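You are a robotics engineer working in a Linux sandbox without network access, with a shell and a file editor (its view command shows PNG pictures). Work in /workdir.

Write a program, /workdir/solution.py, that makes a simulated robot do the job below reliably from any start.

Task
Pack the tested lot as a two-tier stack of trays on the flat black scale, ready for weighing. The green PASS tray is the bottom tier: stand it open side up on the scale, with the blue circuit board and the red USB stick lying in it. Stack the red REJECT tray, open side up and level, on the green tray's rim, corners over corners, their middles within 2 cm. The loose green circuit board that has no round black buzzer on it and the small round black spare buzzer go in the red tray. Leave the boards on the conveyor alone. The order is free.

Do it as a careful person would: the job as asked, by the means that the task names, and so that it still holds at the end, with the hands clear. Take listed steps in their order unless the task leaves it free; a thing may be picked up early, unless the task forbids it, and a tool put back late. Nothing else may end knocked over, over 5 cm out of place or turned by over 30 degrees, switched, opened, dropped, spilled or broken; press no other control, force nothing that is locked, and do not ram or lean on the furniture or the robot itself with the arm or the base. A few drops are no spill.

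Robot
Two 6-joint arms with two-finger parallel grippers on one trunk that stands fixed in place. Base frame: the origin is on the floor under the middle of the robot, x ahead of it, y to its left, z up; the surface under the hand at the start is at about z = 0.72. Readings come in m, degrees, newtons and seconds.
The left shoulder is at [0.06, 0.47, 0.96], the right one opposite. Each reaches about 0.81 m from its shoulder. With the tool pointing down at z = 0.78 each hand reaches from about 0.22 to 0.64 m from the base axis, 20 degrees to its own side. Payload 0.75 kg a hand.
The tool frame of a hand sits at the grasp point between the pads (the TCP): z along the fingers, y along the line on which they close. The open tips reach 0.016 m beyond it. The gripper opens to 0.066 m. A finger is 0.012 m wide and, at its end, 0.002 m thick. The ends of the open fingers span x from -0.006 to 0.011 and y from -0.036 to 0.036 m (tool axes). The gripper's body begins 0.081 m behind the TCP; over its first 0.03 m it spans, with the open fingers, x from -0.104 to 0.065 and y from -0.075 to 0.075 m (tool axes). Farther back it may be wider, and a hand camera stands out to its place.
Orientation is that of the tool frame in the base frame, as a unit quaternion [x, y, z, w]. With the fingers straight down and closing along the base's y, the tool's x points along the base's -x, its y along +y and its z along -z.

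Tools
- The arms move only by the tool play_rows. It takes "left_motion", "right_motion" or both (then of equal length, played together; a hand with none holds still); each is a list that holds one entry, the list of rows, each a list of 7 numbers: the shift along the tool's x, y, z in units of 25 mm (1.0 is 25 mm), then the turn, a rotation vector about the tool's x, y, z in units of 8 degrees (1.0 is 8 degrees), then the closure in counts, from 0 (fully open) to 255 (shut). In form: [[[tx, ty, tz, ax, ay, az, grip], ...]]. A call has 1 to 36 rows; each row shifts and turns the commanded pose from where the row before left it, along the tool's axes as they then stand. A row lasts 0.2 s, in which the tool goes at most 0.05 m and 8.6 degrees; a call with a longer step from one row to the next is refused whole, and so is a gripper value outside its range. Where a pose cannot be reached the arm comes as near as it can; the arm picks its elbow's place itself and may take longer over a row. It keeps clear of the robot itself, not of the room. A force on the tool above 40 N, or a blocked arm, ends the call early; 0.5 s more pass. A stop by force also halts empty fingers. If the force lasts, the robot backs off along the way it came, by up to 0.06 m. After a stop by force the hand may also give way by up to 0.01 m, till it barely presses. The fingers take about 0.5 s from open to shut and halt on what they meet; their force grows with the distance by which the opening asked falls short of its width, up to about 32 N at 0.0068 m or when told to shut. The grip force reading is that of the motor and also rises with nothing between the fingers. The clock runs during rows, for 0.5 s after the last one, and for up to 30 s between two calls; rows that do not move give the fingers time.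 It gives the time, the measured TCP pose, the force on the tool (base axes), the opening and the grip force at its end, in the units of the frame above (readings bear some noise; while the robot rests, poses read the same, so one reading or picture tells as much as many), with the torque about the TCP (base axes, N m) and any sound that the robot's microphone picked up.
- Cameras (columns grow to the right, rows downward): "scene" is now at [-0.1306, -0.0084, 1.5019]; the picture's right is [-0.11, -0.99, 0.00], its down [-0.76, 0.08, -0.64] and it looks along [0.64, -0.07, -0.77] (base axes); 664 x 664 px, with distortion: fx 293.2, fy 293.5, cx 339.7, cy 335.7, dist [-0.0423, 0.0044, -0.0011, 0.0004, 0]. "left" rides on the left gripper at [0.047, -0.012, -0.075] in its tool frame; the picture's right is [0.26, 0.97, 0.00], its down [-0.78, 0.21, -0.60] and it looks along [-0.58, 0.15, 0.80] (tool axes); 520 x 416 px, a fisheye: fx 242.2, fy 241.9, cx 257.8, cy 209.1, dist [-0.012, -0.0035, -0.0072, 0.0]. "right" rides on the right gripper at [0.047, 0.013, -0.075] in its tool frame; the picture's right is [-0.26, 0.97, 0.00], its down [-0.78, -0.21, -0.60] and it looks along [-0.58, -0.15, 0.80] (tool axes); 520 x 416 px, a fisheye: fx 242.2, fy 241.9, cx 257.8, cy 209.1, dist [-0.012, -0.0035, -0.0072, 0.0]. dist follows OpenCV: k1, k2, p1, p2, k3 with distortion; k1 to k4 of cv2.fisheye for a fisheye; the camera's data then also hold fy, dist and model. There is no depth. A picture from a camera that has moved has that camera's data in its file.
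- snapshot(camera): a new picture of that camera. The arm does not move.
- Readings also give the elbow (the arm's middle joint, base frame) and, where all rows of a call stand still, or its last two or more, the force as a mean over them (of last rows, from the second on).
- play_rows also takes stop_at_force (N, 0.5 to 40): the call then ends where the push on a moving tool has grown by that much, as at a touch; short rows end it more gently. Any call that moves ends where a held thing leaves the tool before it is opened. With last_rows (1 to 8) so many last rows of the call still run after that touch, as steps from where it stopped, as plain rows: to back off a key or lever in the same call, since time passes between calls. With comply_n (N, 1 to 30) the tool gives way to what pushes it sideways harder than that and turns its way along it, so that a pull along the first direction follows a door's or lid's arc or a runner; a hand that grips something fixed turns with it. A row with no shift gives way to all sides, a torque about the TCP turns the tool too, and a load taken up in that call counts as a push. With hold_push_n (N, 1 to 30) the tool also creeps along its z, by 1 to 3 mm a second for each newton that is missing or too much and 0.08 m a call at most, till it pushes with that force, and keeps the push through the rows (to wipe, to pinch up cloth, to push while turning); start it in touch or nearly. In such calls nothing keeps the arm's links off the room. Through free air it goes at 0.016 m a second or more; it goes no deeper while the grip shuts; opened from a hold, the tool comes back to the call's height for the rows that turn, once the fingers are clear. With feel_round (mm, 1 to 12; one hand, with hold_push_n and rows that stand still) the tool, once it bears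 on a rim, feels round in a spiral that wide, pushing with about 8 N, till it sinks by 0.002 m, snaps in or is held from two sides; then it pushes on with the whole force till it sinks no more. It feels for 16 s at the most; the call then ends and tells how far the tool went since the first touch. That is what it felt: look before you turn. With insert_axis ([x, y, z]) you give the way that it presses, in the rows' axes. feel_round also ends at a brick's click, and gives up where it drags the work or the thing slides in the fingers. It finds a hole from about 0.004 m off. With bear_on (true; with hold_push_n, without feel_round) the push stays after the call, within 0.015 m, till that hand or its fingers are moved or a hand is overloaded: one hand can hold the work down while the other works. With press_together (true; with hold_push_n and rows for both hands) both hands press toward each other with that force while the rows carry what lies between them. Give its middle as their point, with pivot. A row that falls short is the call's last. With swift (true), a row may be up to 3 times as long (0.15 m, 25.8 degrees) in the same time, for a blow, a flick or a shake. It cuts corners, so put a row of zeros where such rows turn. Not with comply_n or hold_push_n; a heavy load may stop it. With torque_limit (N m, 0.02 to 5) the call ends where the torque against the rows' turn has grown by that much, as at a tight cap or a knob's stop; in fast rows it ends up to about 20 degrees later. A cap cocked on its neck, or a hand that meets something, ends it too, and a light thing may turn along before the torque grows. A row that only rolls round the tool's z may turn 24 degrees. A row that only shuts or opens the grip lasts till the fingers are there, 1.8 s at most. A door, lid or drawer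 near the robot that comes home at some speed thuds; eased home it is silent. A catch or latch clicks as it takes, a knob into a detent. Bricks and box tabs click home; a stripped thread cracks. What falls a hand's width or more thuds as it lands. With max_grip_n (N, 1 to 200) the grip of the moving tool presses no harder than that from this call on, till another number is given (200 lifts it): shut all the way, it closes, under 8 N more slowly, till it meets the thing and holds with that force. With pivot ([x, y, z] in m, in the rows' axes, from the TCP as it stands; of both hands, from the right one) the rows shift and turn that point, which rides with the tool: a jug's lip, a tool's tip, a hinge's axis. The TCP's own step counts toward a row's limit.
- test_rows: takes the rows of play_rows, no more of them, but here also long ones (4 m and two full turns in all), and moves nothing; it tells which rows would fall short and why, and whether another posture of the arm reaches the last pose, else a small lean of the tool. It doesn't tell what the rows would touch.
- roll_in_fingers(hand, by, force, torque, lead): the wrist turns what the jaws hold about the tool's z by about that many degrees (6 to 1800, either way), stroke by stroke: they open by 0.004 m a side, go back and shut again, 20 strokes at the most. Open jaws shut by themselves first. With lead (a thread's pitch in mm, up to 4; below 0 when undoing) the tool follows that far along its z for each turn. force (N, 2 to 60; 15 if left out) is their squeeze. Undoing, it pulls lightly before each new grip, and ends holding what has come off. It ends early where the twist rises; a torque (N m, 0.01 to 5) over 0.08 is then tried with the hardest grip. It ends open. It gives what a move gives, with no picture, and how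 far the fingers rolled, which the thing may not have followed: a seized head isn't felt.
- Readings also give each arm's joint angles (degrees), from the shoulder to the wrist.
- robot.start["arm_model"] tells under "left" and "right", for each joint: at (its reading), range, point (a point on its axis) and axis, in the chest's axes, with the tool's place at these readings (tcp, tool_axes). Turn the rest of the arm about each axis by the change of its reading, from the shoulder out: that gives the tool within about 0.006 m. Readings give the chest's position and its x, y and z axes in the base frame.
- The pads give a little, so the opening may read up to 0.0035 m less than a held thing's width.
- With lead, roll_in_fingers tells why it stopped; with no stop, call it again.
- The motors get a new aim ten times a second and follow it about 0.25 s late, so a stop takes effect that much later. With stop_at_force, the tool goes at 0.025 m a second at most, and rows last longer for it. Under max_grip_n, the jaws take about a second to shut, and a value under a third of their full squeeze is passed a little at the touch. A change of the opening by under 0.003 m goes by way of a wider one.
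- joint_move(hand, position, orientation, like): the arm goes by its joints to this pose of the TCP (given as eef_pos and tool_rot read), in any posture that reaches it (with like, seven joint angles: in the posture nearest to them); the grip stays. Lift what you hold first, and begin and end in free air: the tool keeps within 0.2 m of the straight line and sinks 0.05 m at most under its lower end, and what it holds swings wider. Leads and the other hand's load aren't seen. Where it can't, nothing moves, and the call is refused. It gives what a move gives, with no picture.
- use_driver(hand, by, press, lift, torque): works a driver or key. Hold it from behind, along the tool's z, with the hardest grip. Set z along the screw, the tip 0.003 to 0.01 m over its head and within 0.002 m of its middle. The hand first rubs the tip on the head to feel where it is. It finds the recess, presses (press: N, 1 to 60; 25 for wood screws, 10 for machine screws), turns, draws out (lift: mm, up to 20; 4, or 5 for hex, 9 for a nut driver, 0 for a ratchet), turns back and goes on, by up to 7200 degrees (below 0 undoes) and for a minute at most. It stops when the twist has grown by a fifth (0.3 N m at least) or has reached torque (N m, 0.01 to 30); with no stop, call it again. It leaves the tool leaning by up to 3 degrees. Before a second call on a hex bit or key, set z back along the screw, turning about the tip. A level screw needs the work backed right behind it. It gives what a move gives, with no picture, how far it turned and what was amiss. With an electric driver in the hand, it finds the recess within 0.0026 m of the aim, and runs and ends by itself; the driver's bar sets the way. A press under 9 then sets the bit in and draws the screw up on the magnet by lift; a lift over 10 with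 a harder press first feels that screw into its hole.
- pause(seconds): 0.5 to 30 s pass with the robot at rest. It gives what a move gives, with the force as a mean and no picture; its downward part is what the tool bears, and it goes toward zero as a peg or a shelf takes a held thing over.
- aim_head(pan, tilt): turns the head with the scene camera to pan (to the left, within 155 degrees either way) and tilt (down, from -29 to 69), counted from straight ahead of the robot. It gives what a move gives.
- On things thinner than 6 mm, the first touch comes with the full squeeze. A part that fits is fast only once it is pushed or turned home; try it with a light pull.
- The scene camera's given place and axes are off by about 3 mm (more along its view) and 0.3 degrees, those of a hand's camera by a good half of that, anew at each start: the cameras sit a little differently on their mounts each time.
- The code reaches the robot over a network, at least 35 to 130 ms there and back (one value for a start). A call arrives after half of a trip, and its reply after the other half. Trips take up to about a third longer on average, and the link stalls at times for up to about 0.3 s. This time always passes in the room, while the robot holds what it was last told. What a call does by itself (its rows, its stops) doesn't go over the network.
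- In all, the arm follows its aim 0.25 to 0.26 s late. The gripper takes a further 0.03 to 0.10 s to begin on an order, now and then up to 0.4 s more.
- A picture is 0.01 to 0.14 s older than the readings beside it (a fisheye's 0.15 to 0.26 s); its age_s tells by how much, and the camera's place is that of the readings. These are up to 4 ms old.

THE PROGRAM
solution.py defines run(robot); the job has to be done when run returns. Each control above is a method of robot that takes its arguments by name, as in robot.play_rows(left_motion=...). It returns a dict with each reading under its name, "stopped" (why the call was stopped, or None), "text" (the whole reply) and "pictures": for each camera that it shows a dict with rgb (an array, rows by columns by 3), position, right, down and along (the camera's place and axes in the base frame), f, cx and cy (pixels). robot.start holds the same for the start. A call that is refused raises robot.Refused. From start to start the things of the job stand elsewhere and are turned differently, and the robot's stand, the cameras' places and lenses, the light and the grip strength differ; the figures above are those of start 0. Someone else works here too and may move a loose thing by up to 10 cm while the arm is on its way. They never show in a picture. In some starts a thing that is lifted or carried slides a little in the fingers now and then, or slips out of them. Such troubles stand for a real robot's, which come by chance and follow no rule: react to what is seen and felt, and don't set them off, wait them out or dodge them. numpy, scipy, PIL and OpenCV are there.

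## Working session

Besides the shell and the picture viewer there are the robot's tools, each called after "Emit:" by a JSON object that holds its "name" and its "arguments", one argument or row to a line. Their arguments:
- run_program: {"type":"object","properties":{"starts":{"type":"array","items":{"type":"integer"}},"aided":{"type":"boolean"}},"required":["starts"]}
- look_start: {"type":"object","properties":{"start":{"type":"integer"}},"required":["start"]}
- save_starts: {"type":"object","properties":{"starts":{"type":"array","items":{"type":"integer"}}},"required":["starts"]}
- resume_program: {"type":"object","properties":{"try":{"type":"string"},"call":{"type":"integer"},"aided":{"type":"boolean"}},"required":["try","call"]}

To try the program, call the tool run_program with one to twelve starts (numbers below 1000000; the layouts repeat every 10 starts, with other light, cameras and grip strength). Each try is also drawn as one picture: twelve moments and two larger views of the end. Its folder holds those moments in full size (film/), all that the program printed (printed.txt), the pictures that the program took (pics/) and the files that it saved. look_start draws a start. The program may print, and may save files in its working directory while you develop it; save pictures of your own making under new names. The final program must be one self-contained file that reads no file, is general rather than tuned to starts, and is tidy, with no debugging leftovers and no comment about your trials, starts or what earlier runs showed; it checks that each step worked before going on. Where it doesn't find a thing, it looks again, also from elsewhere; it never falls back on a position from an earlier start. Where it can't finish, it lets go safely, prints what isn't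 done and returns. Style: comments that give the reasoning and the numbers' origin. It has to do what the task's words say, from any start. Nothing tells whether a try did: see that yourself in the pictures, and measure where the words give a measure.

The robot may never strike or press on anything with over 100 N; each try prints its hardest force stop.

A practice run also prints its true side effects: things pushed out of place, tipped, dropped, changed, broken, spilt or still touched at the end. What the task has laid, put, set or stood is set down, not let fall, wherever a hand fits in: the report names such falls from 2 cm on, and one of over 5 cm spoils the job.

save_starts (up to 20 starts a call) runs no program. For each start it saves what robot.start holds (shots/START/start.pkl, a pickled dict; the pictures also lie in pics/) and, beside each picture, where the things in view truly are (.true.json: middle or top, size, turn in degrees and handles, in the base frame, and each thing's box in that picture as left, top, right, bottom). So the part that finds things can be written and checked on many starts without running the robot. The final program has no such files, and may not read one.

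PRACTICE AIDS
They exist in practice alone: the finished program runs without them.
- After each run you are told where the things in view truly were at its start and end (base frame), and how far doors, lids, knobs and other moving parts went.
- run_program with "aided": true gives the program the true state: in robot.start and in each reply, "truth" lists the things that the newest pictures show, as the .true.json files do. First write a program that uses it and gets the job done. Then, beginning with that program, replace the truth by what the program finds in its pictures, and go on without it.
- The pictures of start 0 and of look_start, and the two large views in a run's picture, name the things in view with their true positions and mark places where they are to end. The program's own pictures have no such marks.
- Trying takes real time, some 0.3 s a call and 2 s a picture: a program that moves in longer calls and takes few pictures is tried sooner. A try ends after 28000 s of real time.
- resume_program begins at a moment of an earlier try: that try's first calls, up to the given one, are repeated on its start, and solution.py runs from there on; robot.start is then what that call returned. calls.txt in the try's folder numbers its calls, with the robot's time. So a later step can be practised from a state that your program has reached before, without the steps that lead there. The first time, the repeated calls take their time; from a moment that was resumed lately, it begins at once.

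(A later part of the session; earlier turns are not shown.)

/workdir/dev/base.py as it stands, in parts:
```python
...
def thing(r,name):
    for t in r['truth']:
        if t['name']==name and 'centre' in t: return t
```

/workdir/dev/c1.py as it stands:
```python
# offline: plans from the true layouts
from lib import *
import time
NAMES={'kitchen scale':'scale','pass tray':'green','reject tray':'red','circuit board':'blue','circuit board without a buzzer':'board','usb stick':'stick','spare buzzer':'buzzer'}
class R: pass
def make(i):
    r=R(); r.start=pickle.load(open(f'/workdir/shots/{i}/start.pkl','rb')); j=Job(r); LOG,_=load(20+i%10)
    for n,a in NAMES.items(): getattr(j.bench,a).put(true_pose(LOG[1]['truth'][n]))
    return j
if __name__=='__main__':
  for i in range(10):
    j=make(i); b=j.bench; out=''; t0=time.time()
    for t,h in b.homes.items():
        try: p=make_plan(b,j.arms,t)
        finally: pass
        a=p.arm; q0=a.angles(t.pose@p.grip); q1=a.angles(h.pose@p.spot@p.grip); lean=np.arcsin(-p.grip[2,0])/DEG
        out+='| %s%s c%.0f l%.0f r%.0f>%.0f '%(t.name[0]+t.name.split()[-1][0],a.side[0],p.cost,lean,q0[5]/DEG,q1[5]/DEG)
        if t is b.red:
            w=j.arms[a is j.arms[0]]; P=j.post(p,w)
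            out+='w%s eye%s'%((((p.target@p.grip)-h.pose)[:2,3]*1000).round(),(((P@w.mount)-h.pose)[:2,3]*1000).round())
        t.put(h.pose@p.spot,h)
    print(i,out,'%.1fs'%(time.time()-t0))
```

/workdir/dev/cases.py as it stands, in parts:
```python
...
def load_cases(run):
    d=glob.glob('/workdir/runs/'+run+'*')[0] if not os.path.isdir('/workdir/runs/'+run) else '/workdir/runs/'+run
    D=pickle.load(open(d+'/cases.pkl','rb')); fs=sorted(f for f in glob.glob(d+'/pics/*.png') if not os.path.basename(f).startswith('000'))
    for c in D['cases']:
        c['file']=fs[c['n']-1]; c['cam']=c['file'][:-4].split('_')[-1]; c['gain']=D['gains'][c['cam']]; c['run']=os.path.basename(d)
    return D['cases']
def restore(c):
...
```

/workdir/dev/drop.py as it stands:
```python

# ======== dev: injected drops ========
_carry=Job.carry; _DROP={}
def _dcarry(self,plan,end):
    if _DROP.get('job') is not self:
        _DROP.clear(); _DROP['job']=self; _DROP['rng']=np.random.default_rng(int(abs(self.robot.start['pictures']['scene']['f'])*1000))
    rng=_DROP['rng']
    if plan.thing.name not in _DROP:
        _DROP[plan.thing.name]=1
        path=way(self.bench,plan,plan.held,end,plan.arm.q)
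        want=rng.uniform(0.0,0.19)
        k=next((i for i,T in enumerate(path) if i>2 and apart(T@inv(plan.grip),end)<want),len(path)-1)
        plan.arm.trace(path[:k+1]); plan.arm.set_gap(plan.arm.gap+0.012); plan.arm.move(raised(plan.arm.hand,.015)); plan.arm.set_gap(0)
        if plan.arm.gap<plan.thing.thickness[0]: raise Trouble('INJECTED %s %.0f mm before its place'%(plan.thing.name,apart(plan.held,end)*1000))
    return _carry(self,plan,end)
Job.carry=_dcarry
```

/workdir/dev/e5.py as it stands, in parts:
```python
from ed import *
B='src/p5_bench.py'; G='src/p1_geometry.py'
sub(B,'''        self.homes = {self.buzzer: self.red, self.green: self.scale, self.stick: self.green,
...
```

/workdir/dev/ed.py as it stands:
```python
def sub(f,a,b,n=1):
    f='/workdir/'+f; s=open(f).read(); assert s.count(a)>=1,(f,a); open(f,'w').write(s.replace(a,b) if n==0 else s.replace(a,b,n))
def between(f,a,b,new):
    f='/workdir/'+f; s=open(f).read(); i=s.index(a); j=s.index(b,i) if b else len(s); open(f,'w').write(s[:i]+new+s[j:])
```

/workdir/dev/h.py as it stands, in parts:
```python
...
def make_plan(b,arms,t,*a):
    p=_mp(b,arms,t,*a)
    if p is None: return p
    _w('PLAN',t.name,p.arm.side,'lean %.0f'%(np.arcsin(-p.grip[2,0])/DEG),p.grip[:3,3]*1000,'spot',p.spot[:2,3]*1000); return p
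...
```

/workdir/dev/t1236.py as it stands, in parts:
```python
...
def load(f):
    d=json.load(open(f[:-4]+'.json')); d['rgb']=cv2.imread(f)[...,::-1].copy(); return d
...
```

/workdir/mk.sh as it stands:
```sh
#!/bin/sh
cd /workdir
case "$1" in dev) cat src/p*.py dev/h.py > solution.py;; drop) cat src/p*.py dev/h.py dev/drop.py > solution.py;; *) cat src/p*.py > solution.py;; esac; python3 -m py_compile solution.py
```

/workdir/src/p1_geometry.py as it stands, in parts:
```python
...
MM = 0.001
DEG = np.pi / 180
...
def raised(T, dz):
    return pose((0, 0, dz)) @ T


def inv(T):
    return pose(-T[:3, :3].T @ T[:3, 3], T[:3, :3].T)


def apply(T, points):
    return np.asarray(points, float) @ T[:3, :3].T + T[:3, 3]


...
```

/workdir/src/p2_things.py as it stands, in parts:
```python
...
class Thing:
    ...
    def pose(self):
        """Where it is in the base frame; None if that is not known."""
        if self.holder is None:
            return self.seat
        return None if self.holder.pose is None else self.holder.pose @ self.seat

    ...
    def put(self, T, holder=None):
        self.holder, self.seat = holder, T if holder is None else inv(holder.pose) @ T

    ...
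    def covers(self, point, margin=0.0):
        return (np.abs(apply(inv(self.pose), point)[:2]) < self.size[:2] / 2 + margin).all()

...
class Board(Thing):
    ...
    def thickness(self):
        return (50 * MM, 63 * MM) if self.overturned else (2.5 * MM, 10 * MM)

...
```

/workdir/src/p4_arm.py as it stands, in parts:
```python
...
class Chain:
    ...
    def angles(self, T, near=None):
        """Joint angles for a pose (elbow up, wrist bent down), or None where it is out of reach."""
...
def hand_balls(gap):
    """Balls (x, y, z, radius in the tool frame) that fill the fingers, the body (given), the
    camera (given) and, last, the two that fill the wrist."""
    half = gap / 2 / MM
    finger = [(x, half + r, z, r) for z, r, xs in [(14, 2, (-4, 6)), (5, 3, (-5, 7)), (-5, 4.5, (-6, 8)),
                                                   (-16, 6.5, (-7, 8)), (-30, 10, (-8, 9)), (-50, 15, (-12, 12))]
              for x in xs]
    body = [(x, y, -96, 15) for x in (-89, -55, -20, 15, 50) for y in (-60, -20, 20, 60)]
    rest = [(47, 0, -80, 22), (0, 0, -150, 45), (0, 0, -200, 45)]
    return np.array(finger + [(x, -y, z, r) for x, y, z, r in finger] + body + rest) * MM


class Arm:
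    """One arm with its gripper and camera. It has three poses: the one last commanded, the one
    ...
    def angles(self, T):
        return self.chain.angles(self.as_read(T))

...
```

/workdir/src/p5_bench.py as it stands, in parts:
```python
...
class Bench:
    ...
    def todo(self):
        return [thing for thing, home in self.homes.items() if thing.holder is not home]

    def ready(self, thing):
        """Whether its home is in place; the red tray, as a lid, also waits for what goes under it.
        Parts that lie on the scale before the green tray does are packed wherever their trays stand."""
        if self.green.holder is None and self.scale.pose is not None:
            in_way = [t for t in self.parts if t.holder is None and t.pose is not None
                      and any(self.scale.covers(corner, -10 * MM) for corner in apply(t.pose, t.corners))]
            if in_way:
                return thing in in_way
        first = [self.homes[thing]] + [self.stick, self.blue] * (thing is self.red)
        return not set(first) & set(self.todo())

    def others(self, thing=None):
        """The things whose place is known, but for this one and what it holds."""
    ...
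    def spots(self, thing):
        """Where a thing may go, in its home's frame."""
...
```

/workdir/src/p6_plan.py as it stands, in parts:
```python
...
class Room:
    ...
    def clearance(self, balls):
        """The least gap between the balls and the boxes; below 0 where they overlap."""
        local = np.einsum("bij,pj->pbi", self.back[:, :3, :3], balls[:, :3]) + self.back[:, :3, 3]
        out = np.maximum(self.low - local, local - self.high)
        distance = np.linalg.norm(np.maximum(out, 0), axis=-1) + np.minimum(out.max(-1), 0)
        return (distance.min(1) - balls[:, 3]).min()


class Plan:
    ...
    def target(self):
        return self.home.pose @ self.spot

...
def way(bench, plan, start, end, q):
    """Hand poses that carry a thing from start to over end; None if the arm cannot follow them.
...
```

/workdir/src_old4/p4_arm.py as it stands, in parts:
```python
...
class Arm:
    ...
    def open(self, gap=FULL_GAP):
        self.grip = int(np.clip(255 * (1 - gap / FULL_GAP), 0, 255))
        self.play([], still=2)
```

```bash
cd /workdir && ls -d runs/*123[0-9]* | tr '\n' ' '; for d in runs/*123[0-9]*; do if [ -s $d/printed.txt ]; then echo "== $d"; cut -c1-150 $d/printed.txt | head -8; fi; done; for r in 021_start86 011_start52 014_start62 015_start61; do echo $r; grep -E "TROUBLE|END|TRUE MOVE" runs/$r/log.txt | cut -c1-330; done; diff <(grep -A3 "self.homes = " src_old5/p5_bench.py) <(grep -A3 "self.homes = " src_old6/p5_bench.py); grep -B3 -A3 "self.homes = " dev/final_v1.py
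```

```text
runs/019_start1230 runs/019_start1231 runs/019_start1232 runs/019_start1233 runs/019_start1234 runs/019_start1235 runs/019_start1236 runs/019_start1237 runs/019_start1238 runs/019_start1239 runs/020_start1236 runs/020_start1238 runs/021_start1236 runs/021_start1238 == runs/019_start1236
Trying again, as the right hand met nothing where it should.
Trying again, as the right hand met nothing where it should.
Trying again, as the right hand met nothing where it should.
Trying again, as the green tray is not where it was seen.
Trying again, as the green tray is not where it was seen.
Not done: putting the green tray on the scale.
Not done: putting the red tray on the green tray.
Not done: putting the green board in the red tray.
== runs/019_start1238
Trying again, as the right hand met nothing where it should.
Trying again, as a move was stopped in row 10 (right hand): the held thing left the tool; the commanded pose is now the measured one.
Not done: putting the red tray on the green tray.
Not done: putting the green board in the red tray.
== runs/019_start1239
Trying again, as the fingers missed the blue board.
== runs/020_start1236
Trying again, as the green tray is not where it was seen.
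Trying again, as the green tray is not where it was seen.
Trying again, as the green tray is not where it was seen.
Trying again, as the green tray is not where it was seen.
Trying again, as the green tray is not where it was seen.
Not done: putting the green tray on the scale.
Not done: putting the red tray on the green tray.
Not done: putting the green board in the red tray.
021_start86
[15] TRUE MOVE spare buzzer [-44. -67.   0.] tilt 0
[176] TROUBLE a move was stopped in row 12 (right hand): the held thing left the tool; the commanded pose is now the measured one
[262] END cpu 113 t 556.3 | buzzer [ 39.5 -27.7   2.   16. ] tilt 90 | green tray [ 12.  -5.  18. -89.] tilt 0 | USB stick [-44.1  -6.2   4.   89. ] tilt 0 | blue board [21.  -0.4  4.   0. ] tilt 0 | red tray [ 2. -1. 35.  0.] tilt 0 | green board [-16.    0.3   4.    0. ] tilt 0
011_start52
[165] TROUBLE stopped in row 11 (right hand): the held thing left the tool; the commanded pose is now the measured one
[174] TRUE MOVE spare buzzer [  0. -19.   0.] tilt 0
[244] END cpu 134 t 543.4 | buzzer [66. 38.  4. 23.] tilt 0 | green tray [ 16.  -3.  18. -90.] tilt 0 | USB stick [ 42.  -8.   4. -90.] tilt 0 | blue board [-20.   0.   4.  -1.] tilt 0 | red tray [ 0.  0. 35.  0.] tilt 0 | green board [-1.  2.  4. -1.] tilt 0
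014_start62
[28] TROUBLE INJECTED buzzer 86 mm before its place
[100] TROUBLE something is in the way of the green tray
[127] TROUBLE stopped in row 15 (left hand): the held thing left the tool; the commanded pose is now the measured one
[212] TROUBLE INJECTED USB stick 161 mm before its place
[268] TRUE MOVE circuit board [-60.  24.   0.] tilt 0
[294] TROUBLE the fingers missed the blue board
[325] TROUBLE the fingers missed the blue board
[354] TROUBLE the fingers missed the blue board
[387] TROUBLE INJECTED blue board 19 mm before its place
[414] TROUBLE stopped in row 13 (right hand): the held thing left the tool; the commanded pose is now the measured one
[462] TROUBLE the buzzer does not lie in the red tray
[475] TROUBLE the left arm did not get where it was sent
[510] TROUBLE INJECTED green board 116 mm before its place
[537] TROUBLE the fingers missed the green board
[562] TROUBLE the fingers missed the green board
[589] TROUBLE the fingers missed the green board
[594] END cpu 271 t 1369.7 | buzzer [ 71.  50.   2. -90.] tilt 90 | green tray [ 9. -3. 18. 89.] tilt 0 | USB stick [-46.1   3.2   4.   86. ] tilt 0 | blue board [ 28.3 -18.5   4.   -3. ] tilt 0 | red tray [ 0. -1. 35.  1.] tilt 0 | green board [143.  36. -53.  -7.] tilt 180
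015_start61
[15] TRUE MOVE spare buzzer [-1. 78.  0.] tilt 0
[19] TROUBLE the buzzer is not where it was seen
[47] TROUBLE INJECTED buzzer 110 mm before its place
[64] TROUBLE stopped in row 10 (left hand): the held thing left the tool; the commanded pose is now the measured one
[123] TROUBLE INJECTED USB stick 143 mm before its place
[152] TROUBLE the USB stick is not where it was seen
[179] TROUBLE INJECTED blue board 52 mm before its place
[213] TRUE MOVE usb stick [-2.  4.  0.] tilt 90
[256] TROUBLE the USB stick is nowhere to be seen
[265] TROUBLE the USB stick is not where it was seen
[318] TROUBLE INJECTED red tray 10 mm before its place
[339] TROUBLE stopped in row 9 (left hand): the held thing left the tool; the commanded pose is now the measured one
[411] TROUBLE INJECTED green board 53 mm before its place
[420] TROUBLE the green board does not lie in the red tray
[462] END cpu 266 t 1135.6 | buzzer [ 56.  30.   4. -86.] tilt 0 | green tray [ 14.   2.  18. -90.] tilt 0 | USB stick [ 40.   6.   4. -90.] tilt 90 | blue board [-16.  15.   4.   6.] tilt 0 | red tray [ 2.  1. 35.  0.] tilt 0 | green board [-10.   0.   4.   0.] tilt 0
1,4c1,4
<         self.homes = {self.buzzer: self.red, self.green: self.scale, self.stick: self.green,
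<                       self.blue: self.green, self.red: self.green, self.board: self.red}
<         self.waits_for = {self.stick: [self.green], self.blue: [self.green], self.board: [self.red],
<                           self.red: [self.green, self.stick, self.blue]}
---
>         self.homes = {self.green: self.scale, self.stick: self.green, self.blue: self.green,
>                       self.red: self.green, self.buzzer: self.red, self.board: self.red}
>         self.misses = []  # (thing, pose) where the scene camera saw a part and a hand did not get it
> 
        # Large before small: each is found first, and then kept from passing for those after it.
        self.things = [self.scale, self.green, self.red] + self.parts
        # Where each thing goes, in the order of the job, and what has to be in place before it.
        self.homes = {self.buzzer: self.red, self.green: self.scale, self.stick: self.green,
                      self.blue: self.green, self.red: self.green, self.board: self.red}
        self.waits_for = {self.stick: [self.green], self.blue: [self.green], self.board: [self.red],
                          self.red: [self.green, self.stick, self.blue]}
```

```bash
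cd /workdir && sed -n '199,213p' runs/027_start104/calls.txt | cut -c1-150; cat > solution.py <<'EOF'
def run(robot):
    r = robot.snapshot(camera="right")
    print([(t['name'], t['centre']) for t in r['truth'] if 'buzzer' in t['name']])
    r = robot.play_rows(right_motion=[[[0,0,0,0,0,0,200]]*2])
    r = robot.snapshot(camera="right")
    print([(t['name'], t['centre']) for t in r['truth'] if 'buzzer' in t['name']])
    r = robot.play_rows(right_motion=[[[0,0,0,0,0,0,255]]*2])
    print(r['right_finger_gap'])
    r = robot.snapshot(camera="right")
    print([(t['name'], t['centre']) for t in r['truth'] if 'buzzer' in t['name']])
EOF
```

```text
199 414.8 s play_rows
200 416.1 s play_rows
201 417.1 s play_rows
202 418.4 s play_rows
203 419.6 s play_rows
204 420.9 s play_rows
205 422.1 s play_rows
206 423.3 s play_rows
207 424.6 s play_rows
208 425.8 s play_rows
209 427.0 s play_rows
210 428.2 s play_rows
211 429.4 s play_rows
212 431.7 s play_rows
213 434.0 s play_rows
```

Emit:
{"name": "resume_program", "arguments": {
  "try": "027_start104",
  "call": 209,
  "aided": true
}}

```text
start 104: the program ran to its end; ended at 428 s after 5 calls; force stops 0; side effects: reject tray is still touched; picture: runs/028_start104/film.png
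truly, at the start (base frame, m): pass tray middle [0.38, 0.154, 0.737], turned -90.0 degrees; kitchen scale pan top [0.428, -0.046, 0.738], turned -90.0 degrees; circuit board middle [0.495, 0.171, 0.727], turned 0.0 degrees; pass tray top [0.38, 0.154, 0.723], turned -90.0 degrees; usb stick middle [0.571, -0.342, 0.724], turned 155.0 degrees; reject tray middle [0.36, -0.314, 0.737], turned -90.0 degrees; circuit board without a buzzer middle [0.414, 0.321, 0.726], turned 144.0 degrees; reject tray top [0.36, -0.314, 0.723], turned -90.0 degrees; spare buzzer middle [0.55, -0.109, 0.725], turned -87.0 degrees; kitchen scale tare button middle [0.324, -0.101, 0.739], slid to -0.0 (shut 0.0, open 0.002); kitchen scale middle [0.41, -0.046, 0.729], turned -90.0 degrees; number five board carrier middle [0.63, 0.004, 0.733], turned 0.0 degrees; black stop button middle [0.6, 0.33, 0.779], slid to -0.0 (shut 0.0, open 0.005); right switch lead middle [0.774, -0.233, 0.853]; right cylinder cable middle [0.782, -0.191, 0.851]
truly, at the end (base frame, m): pass tray middle [0.413, -0.042, 0.755], turned -90.0 degrees; kitchen scale pan top [0.428, -0.046, 0.738], turned -90.0 degrees; circuit board middle [0.416, -0.023, 0.749], turned 0.0 degrees; pass tray top [0.413, -0.042, 0.741], turned -90.0 degrees; reject tray middle [0.416, -0.044, 0.79], turned 90.0 degrees; circuit board without a buzzer middle [0.414, 0.321, 0.726], turned 144.0 degrees; reject tray top [0.416, -0.044, 0.776], turned 90.0 degrees; number five board carrier middle [0.63, 0.004, 0.733], turned 0.0 degrees; kitchen scale middle [0.41, -0.046, 0.729], turned -90.0 degrees; kitchen scale tare button middle [0.324, -0.101, 0.739], slid to -0.0 (shut 0.0, open 0.002); right amplifier lead middle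 [0.786, -0.057, 0.814]; right cylinder cable middle [0.782, -0.191, 0.851]; right switch lead middle [0.774, -0.233, 0.853]; left second amplifier lead middle [0.791, 0.133, 0.846]; station selector middle [0.6, 0.455, 0.784], turned to 60.0 degrees (shut 0.0, open 120.0); green start button middle [0.6, 0.39, 0.779], slid to -0.0 (shut 0.0, open 0.005)
truly, parts that move: kitchen scale tare button slides from 0 (shut) to 2 (open) mm: -0 at the start, -0 to -0 on the way, -0 at the end; black stop button slides from 0 (shut) to 5 (open) mm: -0 at the start, -0 to -0 on the way, -0 at the end; station selector turns from 0 (shut) to 120 (open) degrees: 60 at the start, 60 to 60 on the way, 60 at the end; green start button slides from 0 (shut) to 5 (open) mm: -0 at the start, -0 to -0 on the way, -0 at the end; speed dial turns from 0 (shut) to 120 (open) degrees: 60 at the start, 60 to 60 on the way, 60 at the end; direction switch turns from 0 (shut) to 90 (open) degrees: 90 at the start, 90 to 90 on the way, 90 at the end; red emergency stop slides from 0 (shut) to 8 (open) mm: 0 at the start, 0 to 0 on the way, 0 at the end; right near clamp jaw slides from 0 (shut) to 60 (open) mm: 0.3 at the start, 0.3 to 0.3 on the way, 0.3 at the end
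[('circuit board without a buzzer', [0.414, 0.321, 0.726]), ('spare buzzer', [0.55, -0.109, 0.725])]
[('circuit board without a buzzer', [0.414, 0.321, 0.726]), ('spare buzzer', [0.555, -0.111, 0.725])]
0.0
[('circuit board without a buzzer', [0.414, 0.321, 0.726])]
```

```bash
cd /workdir && ls runs/028_start104/pics | tail -8 && python3 - <<'EOF'
import glob,cv2,numpy as np
f=sorted(glob.glob('runs/028_start104/pics/*right.png'))[-3:]
print(f)
im=[cv2.resize(cv2.imread(x)[90:330,130:390],None,fx=2,fy=2,interpolation=cv2.INTER_CUBIC) for x in f]
cv2.imwrite('v/a.png',np.hstack(im))
EOF
```

```text
246_right.json
246_right.png
248_right.json
248_right.png
250_right.json
250_right.png
['runs/028_start104/pics/246_right.png', 'runs/028_start104/pics/248_right.png', 'runs/028_start104/pics/250_right.png']
```

View /workdir/v/a.png

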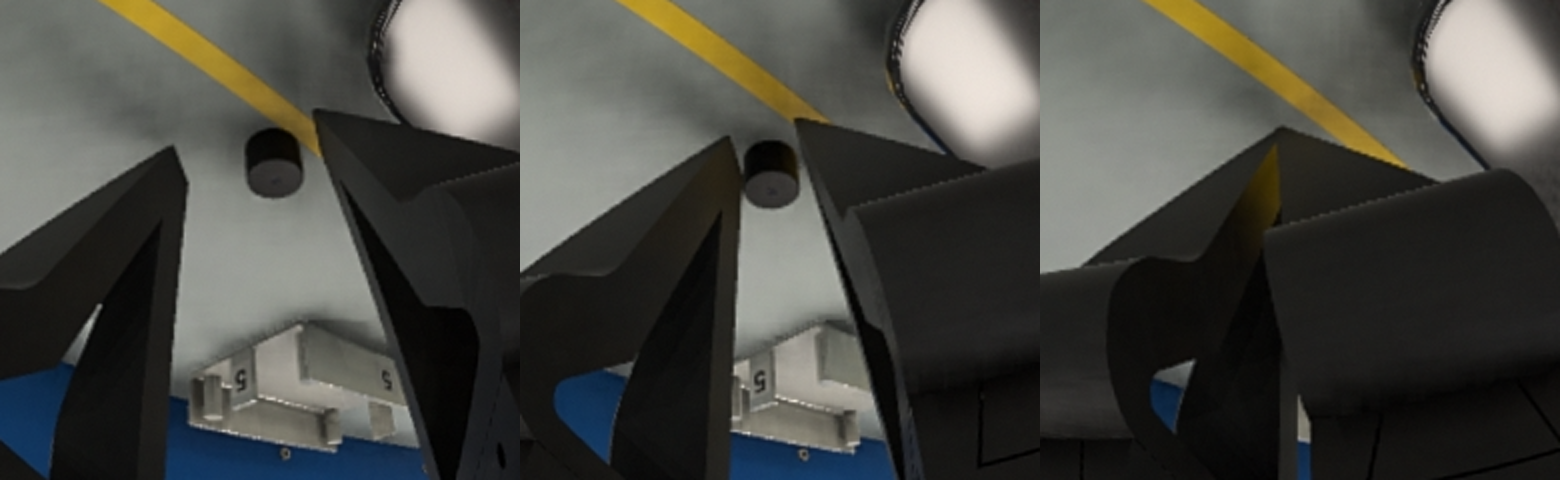

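```bash
cd /workdir && ./mk.sh dev && cat dev/cases.py dev/lib.py | head -70; cat runs/028_start104/pics/246_right.json | head -50 | tr -d ' \n'
```

```text
from lib import *
import copy
def load_cases(run):
    d=glob.glob('/workdir/runs/'+run+'*')[0] if not os.path.isdir('/workdir/runs/'+run) else '/workdir/runs/'+run
    D=pickle.load(open(d+'/cases.pkl','rb')); fs=sorted(f for f in glob.glob(d+'/pics/*.png') if not os.path.basename(f).startswith('000'))
    for c in D['cases']:
        c['file']=fs[c['n']-1]; c['cam']=c['file'][:-4].split('_')[-1]; c['gain']=D['gains'][c['cam']]; c['run']=os.path.basename(d)
    return D['cases']
def restore(c):
    lens=dict(c['lens']); lens['rgb']=cv2.imread(c['file'])[...,::-1].copy()
    v=View(lens,c['gain'],c['place'].copy())
    for T,corners,n,o in c['blockers']:
        s=Solid.__new__(Solid); s.corners,s.normals,s.offsets=corners,n,o; v.blockers.append((T,s))
    b=Bench(); N={t.name:t for t in b.things}
    for t,(h,seat) in zip(b.things,c['state']): t.holder,t.seat=N.get(h),seat
    for t,a in zip(b.things,c.get('astray',[])): t.astray=a
    return b,v,N[c['thing']]
def err(T,T0):
    if T is None or T0 is None: return None
    return np.r_[(T[:3,3]-T0[:3,3])*1000,wrap(yaw_of(T)-yaw_of(T0),np.pi)/DEG,tilt_of(T)/DEG]
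import glob,pickle,json,os,sys
for f in sorted(glob.glob('/workdir/src/p*.py')): exec(compile(open(f).read(),f,'exec'))
np.set_printoptions(precision=1,suppress=True,linewidth=190)
def readT(r,side): return pose(r[side+'_eef_pos'],Rotation.from_quat(r[side+'_tool_rot']).as_matrix())
def true_pose(t):
    yaw=t['yaw']+(90 if t['size'][1]>t['size'][0] else 0)
    return flat(t['centre'][0],t['centre'][1],t['foot_top_z'][0],yaw*DEG)
def truths(i):
    d={}
    for c in ['scene','left','right']:
        for t in json.load(open(f'/workdir/shots/{i}/pics/000_{c}.true.json'))['things']:
            if 'size' in t and 'centre' in t: d[t['name']]=t
    return d
def mmdeg(d): return np.r_[d[:3]*1000,d[3:]/DEG]
def draw(view,fits,fx=2):
    im=cv2.resize(view.lens['rgb'][...,::-1].copy(),None,fx=fx,fy=fx,interpolation=cv2.INTER_CUBIC)
    for f in fits:
        if f.pose is None: continue
        p,found,good,r=getattr(f,'debug',([],[],[],0))
        for a,b,g in zip(view.project(apply(f.pose,p)),found,good):
            cv2.circle(im,tuple(np.round((a+.5)*fx-.5).astype(int)),1,(0,255,255) if g else (255,0,255),-1)
    return im
def ray(view,uv):
    from scipy.optimize import least_squares
    f=lambda a: view.project(apply(view.place,[[a[0],a[1],1.0]]))[0]-uv
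    a=least_squares(f,[0,0.]).x; d=view.place[:3,:3]@np.r_[a,1]; return view.place[:3,3],d/np.linalg.norm(d)
def hit(view,uv,axis,val):
    o,d=ray(view,np.array(uv,float)); return o+d*(val-o[axis])/d[axis]
def load(s,run='005'): return pickle.load(open(f'/workdir/runs/{run}_start{s}/log.pkl','rb'))
{"position":[0.5033,-0.1628,0.8023],"right":[-0.7484,0.6615,-0.0469],"down":[0.4036,0.5105,0.7592],"along":[0.5262,0.5494,-0.6491],"f":242.2,"cx":257.8,"cy":209.1,"fy":241.9,"dist":[-0.012,-0.0035,-0.0072,0.0],"model":"fisheye","age_s":0.207}
```

```bash
cd /workdir && for f in runs/02[0-7]*/log.txt runs/01[1-7]*/log.txt; do awk -v f=$f '/PLAN /{l=""} /PLAN buzzer/{l=$4" "$6} /touch/{if(l!=""){s=f; sub(/.*start/,"",s); sub(/\/.*/,"",s); printf "L%d %s %s;\n", s%10, l, $5; l=""}}' $f; done | sort | awk '{k=$1; $1=""; a[k]=a[k] $0} END{for(k in a) print k, a[k]}' | sed 's/ right//g' | sort
```

```text
L0  -28 1.2; 13.1 7.6; 14 5.6; 2.5 6.1; 21 4.2; 4.4 2.8; 4.6 1.1; 4.8 -1.1; 5.0 0.8; 5.1 -0.9; 5.1 1.2; 5.3 0.3;
L1  -14 2.5; 2.0 1.7; 2.0 5.0; 2.0 7.6; 2.1 -0.5; 2.1 0.9; 2.3 2.7; 7 3.0; 7 5.2; 7 7.7;
L2  -28 5.6; 14 2.6; 4.4 0.1; 4.6 0.4; 4.7 -4.7; 4.9 -0.4; 5.0 0.1; 5.3 -0.4; 5.3 -2.6; 7 3.2; 7 4.0;
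L3  14 7.1; 14 7.1; 2.0 0.8; 2.3 5.1; 2.7 3.1; 2.8 4.0; 2.9 3.2; 2.9 6.0; 2.9 7.1; 21 5.5; 21 7.2;
L4  -14 3.2; 14 4.7; 14 8.6; 2.2 4.5; 2.6 11.0; 21 11.8; 21 6.4; 21 8.6; 28 6.8; 35 2.0; 35 3.4; 35 4.8; 4.8 1.6;
L5  -14 -2.5; -14 0.4; -14 5.1; 1.9 -0.7; 1.9 -2.9; 1.9 -4.9;
L6  -0 4.0; -14 1.6; -14 2.6; -14 3.0; 2.0 2.5; 2.1 -0.5; 2.2 -0.3; 7 2.8;
L7  -14 -1.1; -14 -1.7; -14 -3.0; 1.9 -0.9; 2.0 0.7; 2.0 1.6; 7 2.0;
L8  -14 -2.5; -14 -2.7; -14 4.5; 2.0 1.7; 2.6 1.4; 2.6 3.2; 3.6 2.4; 7 0.5; 7 4.8; 7.7 6.7;
L9  -7 2.4; 14 -0.1; 2.5 1.9; 2.5 2.5; 2.5 2.7; 2.5 3.4; 7 2.9;
```

```bash
cd /workdir/dev && cat > c5.py <<'EOF'
from cases import *
class R:
    start=pickle.load(open('/workdir/shots/4/start.pkl','rb'))
cs=load_cases('027_start104')
c=[c for c in cs if c['thing']=='buzzer' and c['kind']=='refit'][0]
b,v,t=restore(c)
arm=Arm(R,'right')
hand=v.place@inv(arm.mount)
print(hand[:3,3]*1000, hand[:3,:3].round(2).tolist())
low=raised(hand,-35*MM+8.6*MM)
loc=hand_balls(30*MM)
balls=np.column_stack([apply(low,loc[:,:3]),loc[:,3]])
room=b.room(t)
d=np.array([room.clearance(x[None]) for x in balls])
for i in np.argsort(d)[:6]: print(loc[i]*1000, d[i]*1000, balls[i]*1000)
print(b.red.pose[:3,3]*1000, c['truth']['red tray'][:3,3]*1000, c['truth']['buzzer'][:3,3]*1000, t.pose[:3,3]*1000)
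# corners of the red tray in the tool frame
print(apply(inv(low)@b.red.pose,b.red.corners)*1000)
EOF
python3 c5.py
```

```text
[ 542.5 -113.1  784.9] [[-0.48, -0.87, 0.12], [-0.84, 0.5, 0.21], [-0.24, -0.0, -0.97]]
[ 6. 17. 14.  2.] 9.524494212856034 [ 526.6 -106.7  743.4    2. ]
[ 7. 18.  5.  3.] 12.864093760580976 [ 524.1 -108.9  751.9    3. ]
[-4. 17. 14.  2.] 14.91624004209704 [531.5 -98.3 745.8   2. ]
[ 12.  30. -50.  15.] 15.162106126745192 [ 504.5 -118.7  803.9   15. ]
[-5. 18.  5.  3.] 18.53602786690525 [529.9 -98.9 754.8   3. ]
[ 8.  19.5 -5.   4.5] 19.273196610245474 [ 521.1 -111.1  761.3    4.5]
[414.6 -44.4 773. ] [414. -44. 773.] [ 550. -109.  720.] [ 542.7 -111.4  717.1]
[[ -38.   236.9   -6.3]
 [ -46.6  236.7  -40.2]
 [ -95.7  132.7    8.6]
 [-104.2  132.6  -25.4]
 [  96.8  157.5  -39.9]
 [  88.2  157.4  -73.8]
 [  39.1   53.3  -25. ]
 [  30.6   53.2  -59. ]]
```

View /workdir/runs/028_start104/film.png

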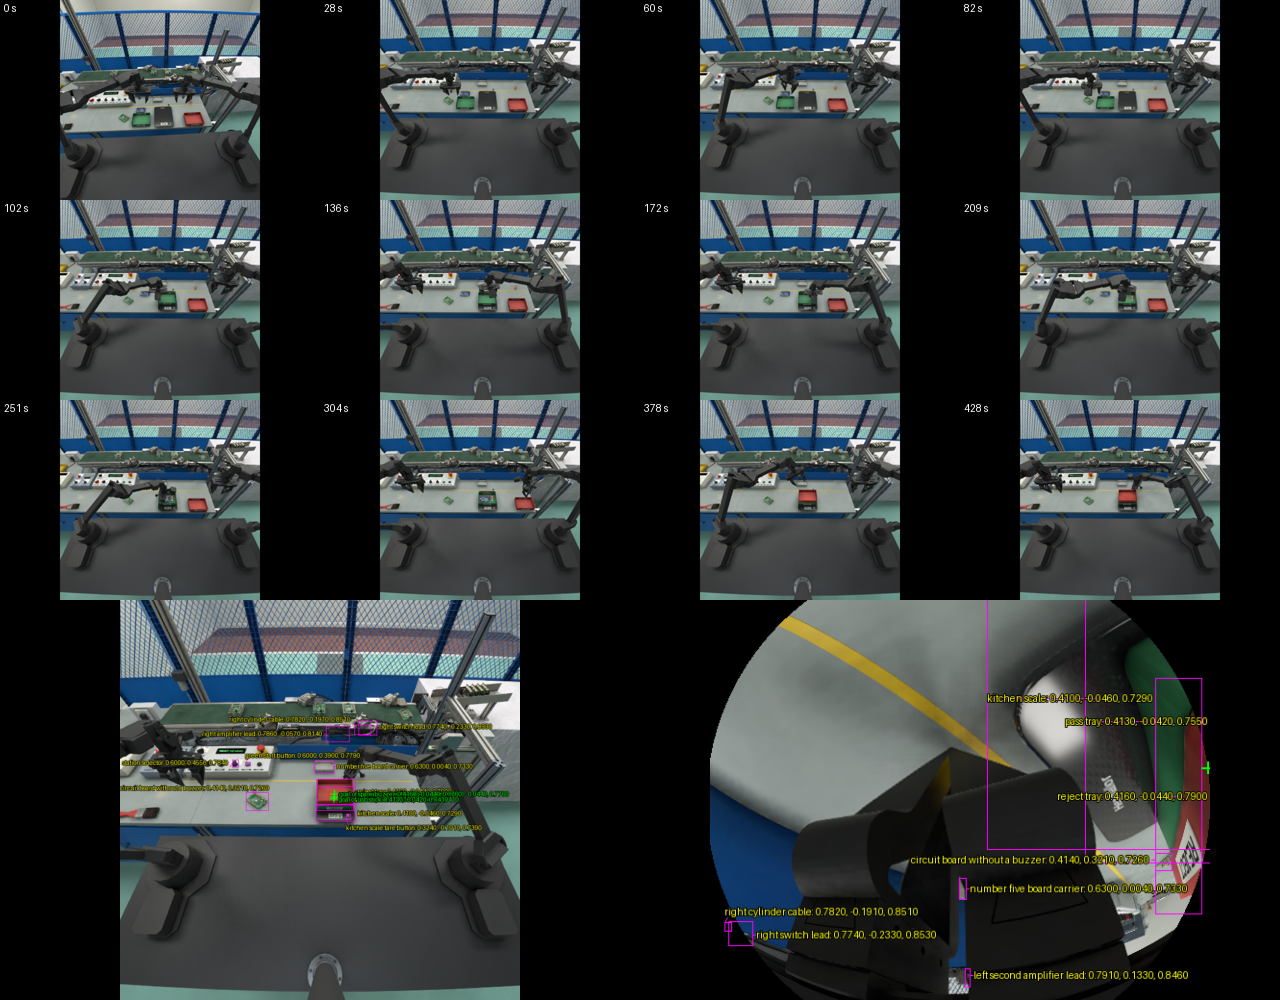

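```bash
cd /workdir && cat > dev/e91.py <<'EOF'
from ed import *
sub('src/p4_arm.py','''    body = [(x, y, -96, 15) for x in (-89, -55, -20, 15, 50) for y in (-60, -20, 20, 60)]
''','''    body = [(x, y, -96, 15) for x in np.linspace(-89, 50, 7) for y in np.linspace(-60, 60, 6)]
''')
sub('src/p5_bench.py','''        # Where each thing goes, in the order of the job, and what has to be in place before it.
        self.homes = {self.green: self.scale, self.stick: self.green, self.blue: self.green,
                      self.red: self.green, self.buzzer: self.red, self.board: self.red}
''','''        # Where each thing goes. Of those that are ready, the first in this order is taken.
        self.homes = {self.buzzer: self.red, self.green: self.scale, self.stick: self.green,
                      self.blue: self.green, self.red: self.green, self.board: self.red}
''')
between('src/p5_bench.py','''        """Whether its home is in place; the red''','''        first = [self.homes[thing]]''','''        """Whether its home is in place; the red tray, as a lid, also waits for what goes under it.
        Parts that lie where the stack is to be built are packed first, wherever their trays stand."""
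        if self.green.holder is None and self.scale.pose is not None:
            loose = [t for t in self.parts if t.holder is None and t.pose is not None]
            on_scale = [t for t in loose if any(self.scale.covers(c, -10 * MM) for c in apply(t.pose, t.corners))]
            if on_scale:
                return thing in on_scale
            # Up to 60 mm behind the scale, the stack would hide the buzzer and be in the hand's way.
            if thing is self.buzzer and thing in loose and self.scale.covers(thing.pose[:3, 3] - (60 * MM, 0, 0)):
                return True
''')
EOF
cd dev && cat ed.py && python3 e91.py && cd .. && grep -n -A18 "def ready" src/p5_bench.py && cat dev/c3.py
```

```text
def sub(f,a,b,n=1):
    f='/workdir/'+f; s=open(f).read(); assert s.count(a)>=1,(f,a); open(f,'w').write(s.replace(a,b) if n==0 else s.replace(a,b,n))
def between(f,a,b,new):
    f='/workdir/'+f; s=open(f).read(); i=s.index(a); j=s.index(b,i) if b else len(s); open(f,'w').write(s[:i]+new+s[j:])
47:    def ready(self, thing):
48-        """Whether its home is in place; the red tray, as a lid, also waits for what goes under it.
49-        Parts that lie where the stack is to be built are packed first, wherever their trays stand."""
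50-        if self.green.holder is None and self.scale.pose is not None:
51-            loose = [t for t in self.parts if t.holder is None and t.pose is not None]
52-            on_scale = [t for t in loose if any(self.scale.covers(c, -10 * MM) for c in apply(t.pose, t.corners))]
53-            if on_scale:
54-                return thing in on_scale
55-            # Up to 60 mm behind the scale, the stack would hide the buzzer and be in the hand's way.
56-            if thing is self.buzzer and thing in loose and self.scale.covers(thing.pose[:3, 3] - (60 * MM, 0, 0)):
57-                return True
58-        first = [self.homes[thing]] + [self.stick, self.blue] * (thing is self.red)
59-        return not set(first) & set(self.todo())
60-
61-    def others(self, thing=None):
62-        """The things whose place is known, but for this one and what it holds."""
63-        return [t for t in self.things if t.pose is not None and (thing is None or thing not in (t, t.holder))]
64-
65-    def room(self, thing):
from c1 import *
import c1
_aw=awkwardness
rng=np.random.default_rng(0)
for i in range(10):
    out=''
    for k in range(4):
        j=make(i); b=j.bench
        if k:
            a=rng.uniform(0,6.3); b.buzzer.put(pose((0.08*np.cos(a),0.08*np.sin(a),0))@b.buzzer.pose)
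            if b.scale.covers(b.buzzer.pose[:3,3],.02) or b.buzzer.pose[0,3]>0.63: continue
        for t,h in b.homes.items():
            if t in (b.buzzer,b.board):
                p=make_plan(b,j.arms,t)
                if p is None: out+='| %s NONE %s'%(t.name,t.pose[:2,3]*1000); t.put(h.pose@b.spots(t)[0],h); continue
                room=b.room(t); c0=_aw(p.arm,t.pose@p.grip,p.opening,room,LOOK_HEIGHT)[0]; c1_=_aw(p.arm,p.target@p.grip,t.thickness[1]+.004,room,.07)[0]
                if t is b.buzzer or k==0: out+='| %s%s l%.0f c%.1f %.1f '%(t.name[:2],p.arm.side[0],np.arcsin(-p.grip[2,0])/DEG,c0,c1_)
                t.put(p.target,h)
            else: t.put(h.pose@b.spots(t)[0],h)
    print(i,out)
```

```bash
cd /workdir/dev && cat > c6.py <<'EOF'
from c1 import *
import time
for i in range(10):
    j=make(i); b=j.bench; out=''; t0=time.time()
    while b.todo():
        t=next(t for t in b.todo() if b.ready(t)); h=b.homes[t]
        p=make_plan(b,j.arms,t)
        if p is None: out+='| %s NONE'%t.name; t.put(h.pose@b.spots(t)[0],h); continue
        room=b.room(t); cl=[]
        for T,g in ((t.pose@p.grip,p.opening),(p.target@p.grip,t.thickness[1]+.004)):
            cl.append(room.clearance(p.arm.balls(T,p.arm.angles(T),g))*1000)
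        out+='| %s %s l%.0f c%.0f %.0f '%(t.name[0]+t.name.split()[-1][0],p.arm.side[0],np.arcsin(-p.grip[2,0])/DEG,*cl)
        t.put(p.target,h)
    print(i,out,'%.0fs'%(time.time()-t0))
EOF
python3 c6.py
```

```text
0 | gt r l14 c15 13 | Us r l7 c6 3 | bb l l21 c42 8 | rt r l-0 c97 14 | bb r l21 c18 18 | gb l l-28 c22 10  10s
1 | gt l l-0 c48 13 | Us r l-14 c39 3 | bb l l7 c15 8 | rt r l7 c91 14 | bb r l14 c101 11 | gb l l-7 c62 14  23s
2 | gt l l-0 c45 13 | Us r l14 c13 3 | bb l l14 c41 8 | rt r l-0 c102 14 | bb r l-7 c16 15 | gb l l14 c67 14  16s
3 | gt l l-0 c56 13 | Us r l-7 c27 3 | bb l l-0 c21 8 | rt r l-0 c52 14 | bb r l14 c24 16 | gb l l-0 c34 14  14s
4 | bb r l14 c13 22 | gt l l7 c25 13 | Us r l-7 c17 3 | bb l l14 c39 8 | rt r l-0 c67 14 | gb l l-21 c54 13  12s
5 | gt r l-0 c19 13 | Us r l-0 c34 3 | bb l l14 c32 8 | rt r l-7 c20 14 | bb r l7 c17 16 | gb l l14 c22 14  16s
6 | gt l l-0 c63 13 | Us r l7 c39 3 | bb l l28 c10 8 | rt r l-0 c84 14 | bb r l-7 c45 15 | gb l l-0 c19 14  13s
7 | gt l l-14 c28 13 | Us r l-0 c18 3 | bb l l21 c55 8 | rt r l-0 c51 14 | bb r l7 c15 16 | gb l l21 c88 14  14s
8 | gt l l-0 c31 13 | Us r l-0 c64 3 | bb l l7 c30 8 | rt r l-7 c63 14 | bb r l7 c14 16 | gb l l7 c30 14  9s
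9 | gt l l-0 c50 13 | Us r l7 c13 3 | bb l l7 c-6 8 | rt r l-0 c61 14 | bb r l7 c11 16 | gb l l-0 c19 14  9s
```

```bash
cd /workdir && ./mk.sh dev
```

```text
(no output)
```

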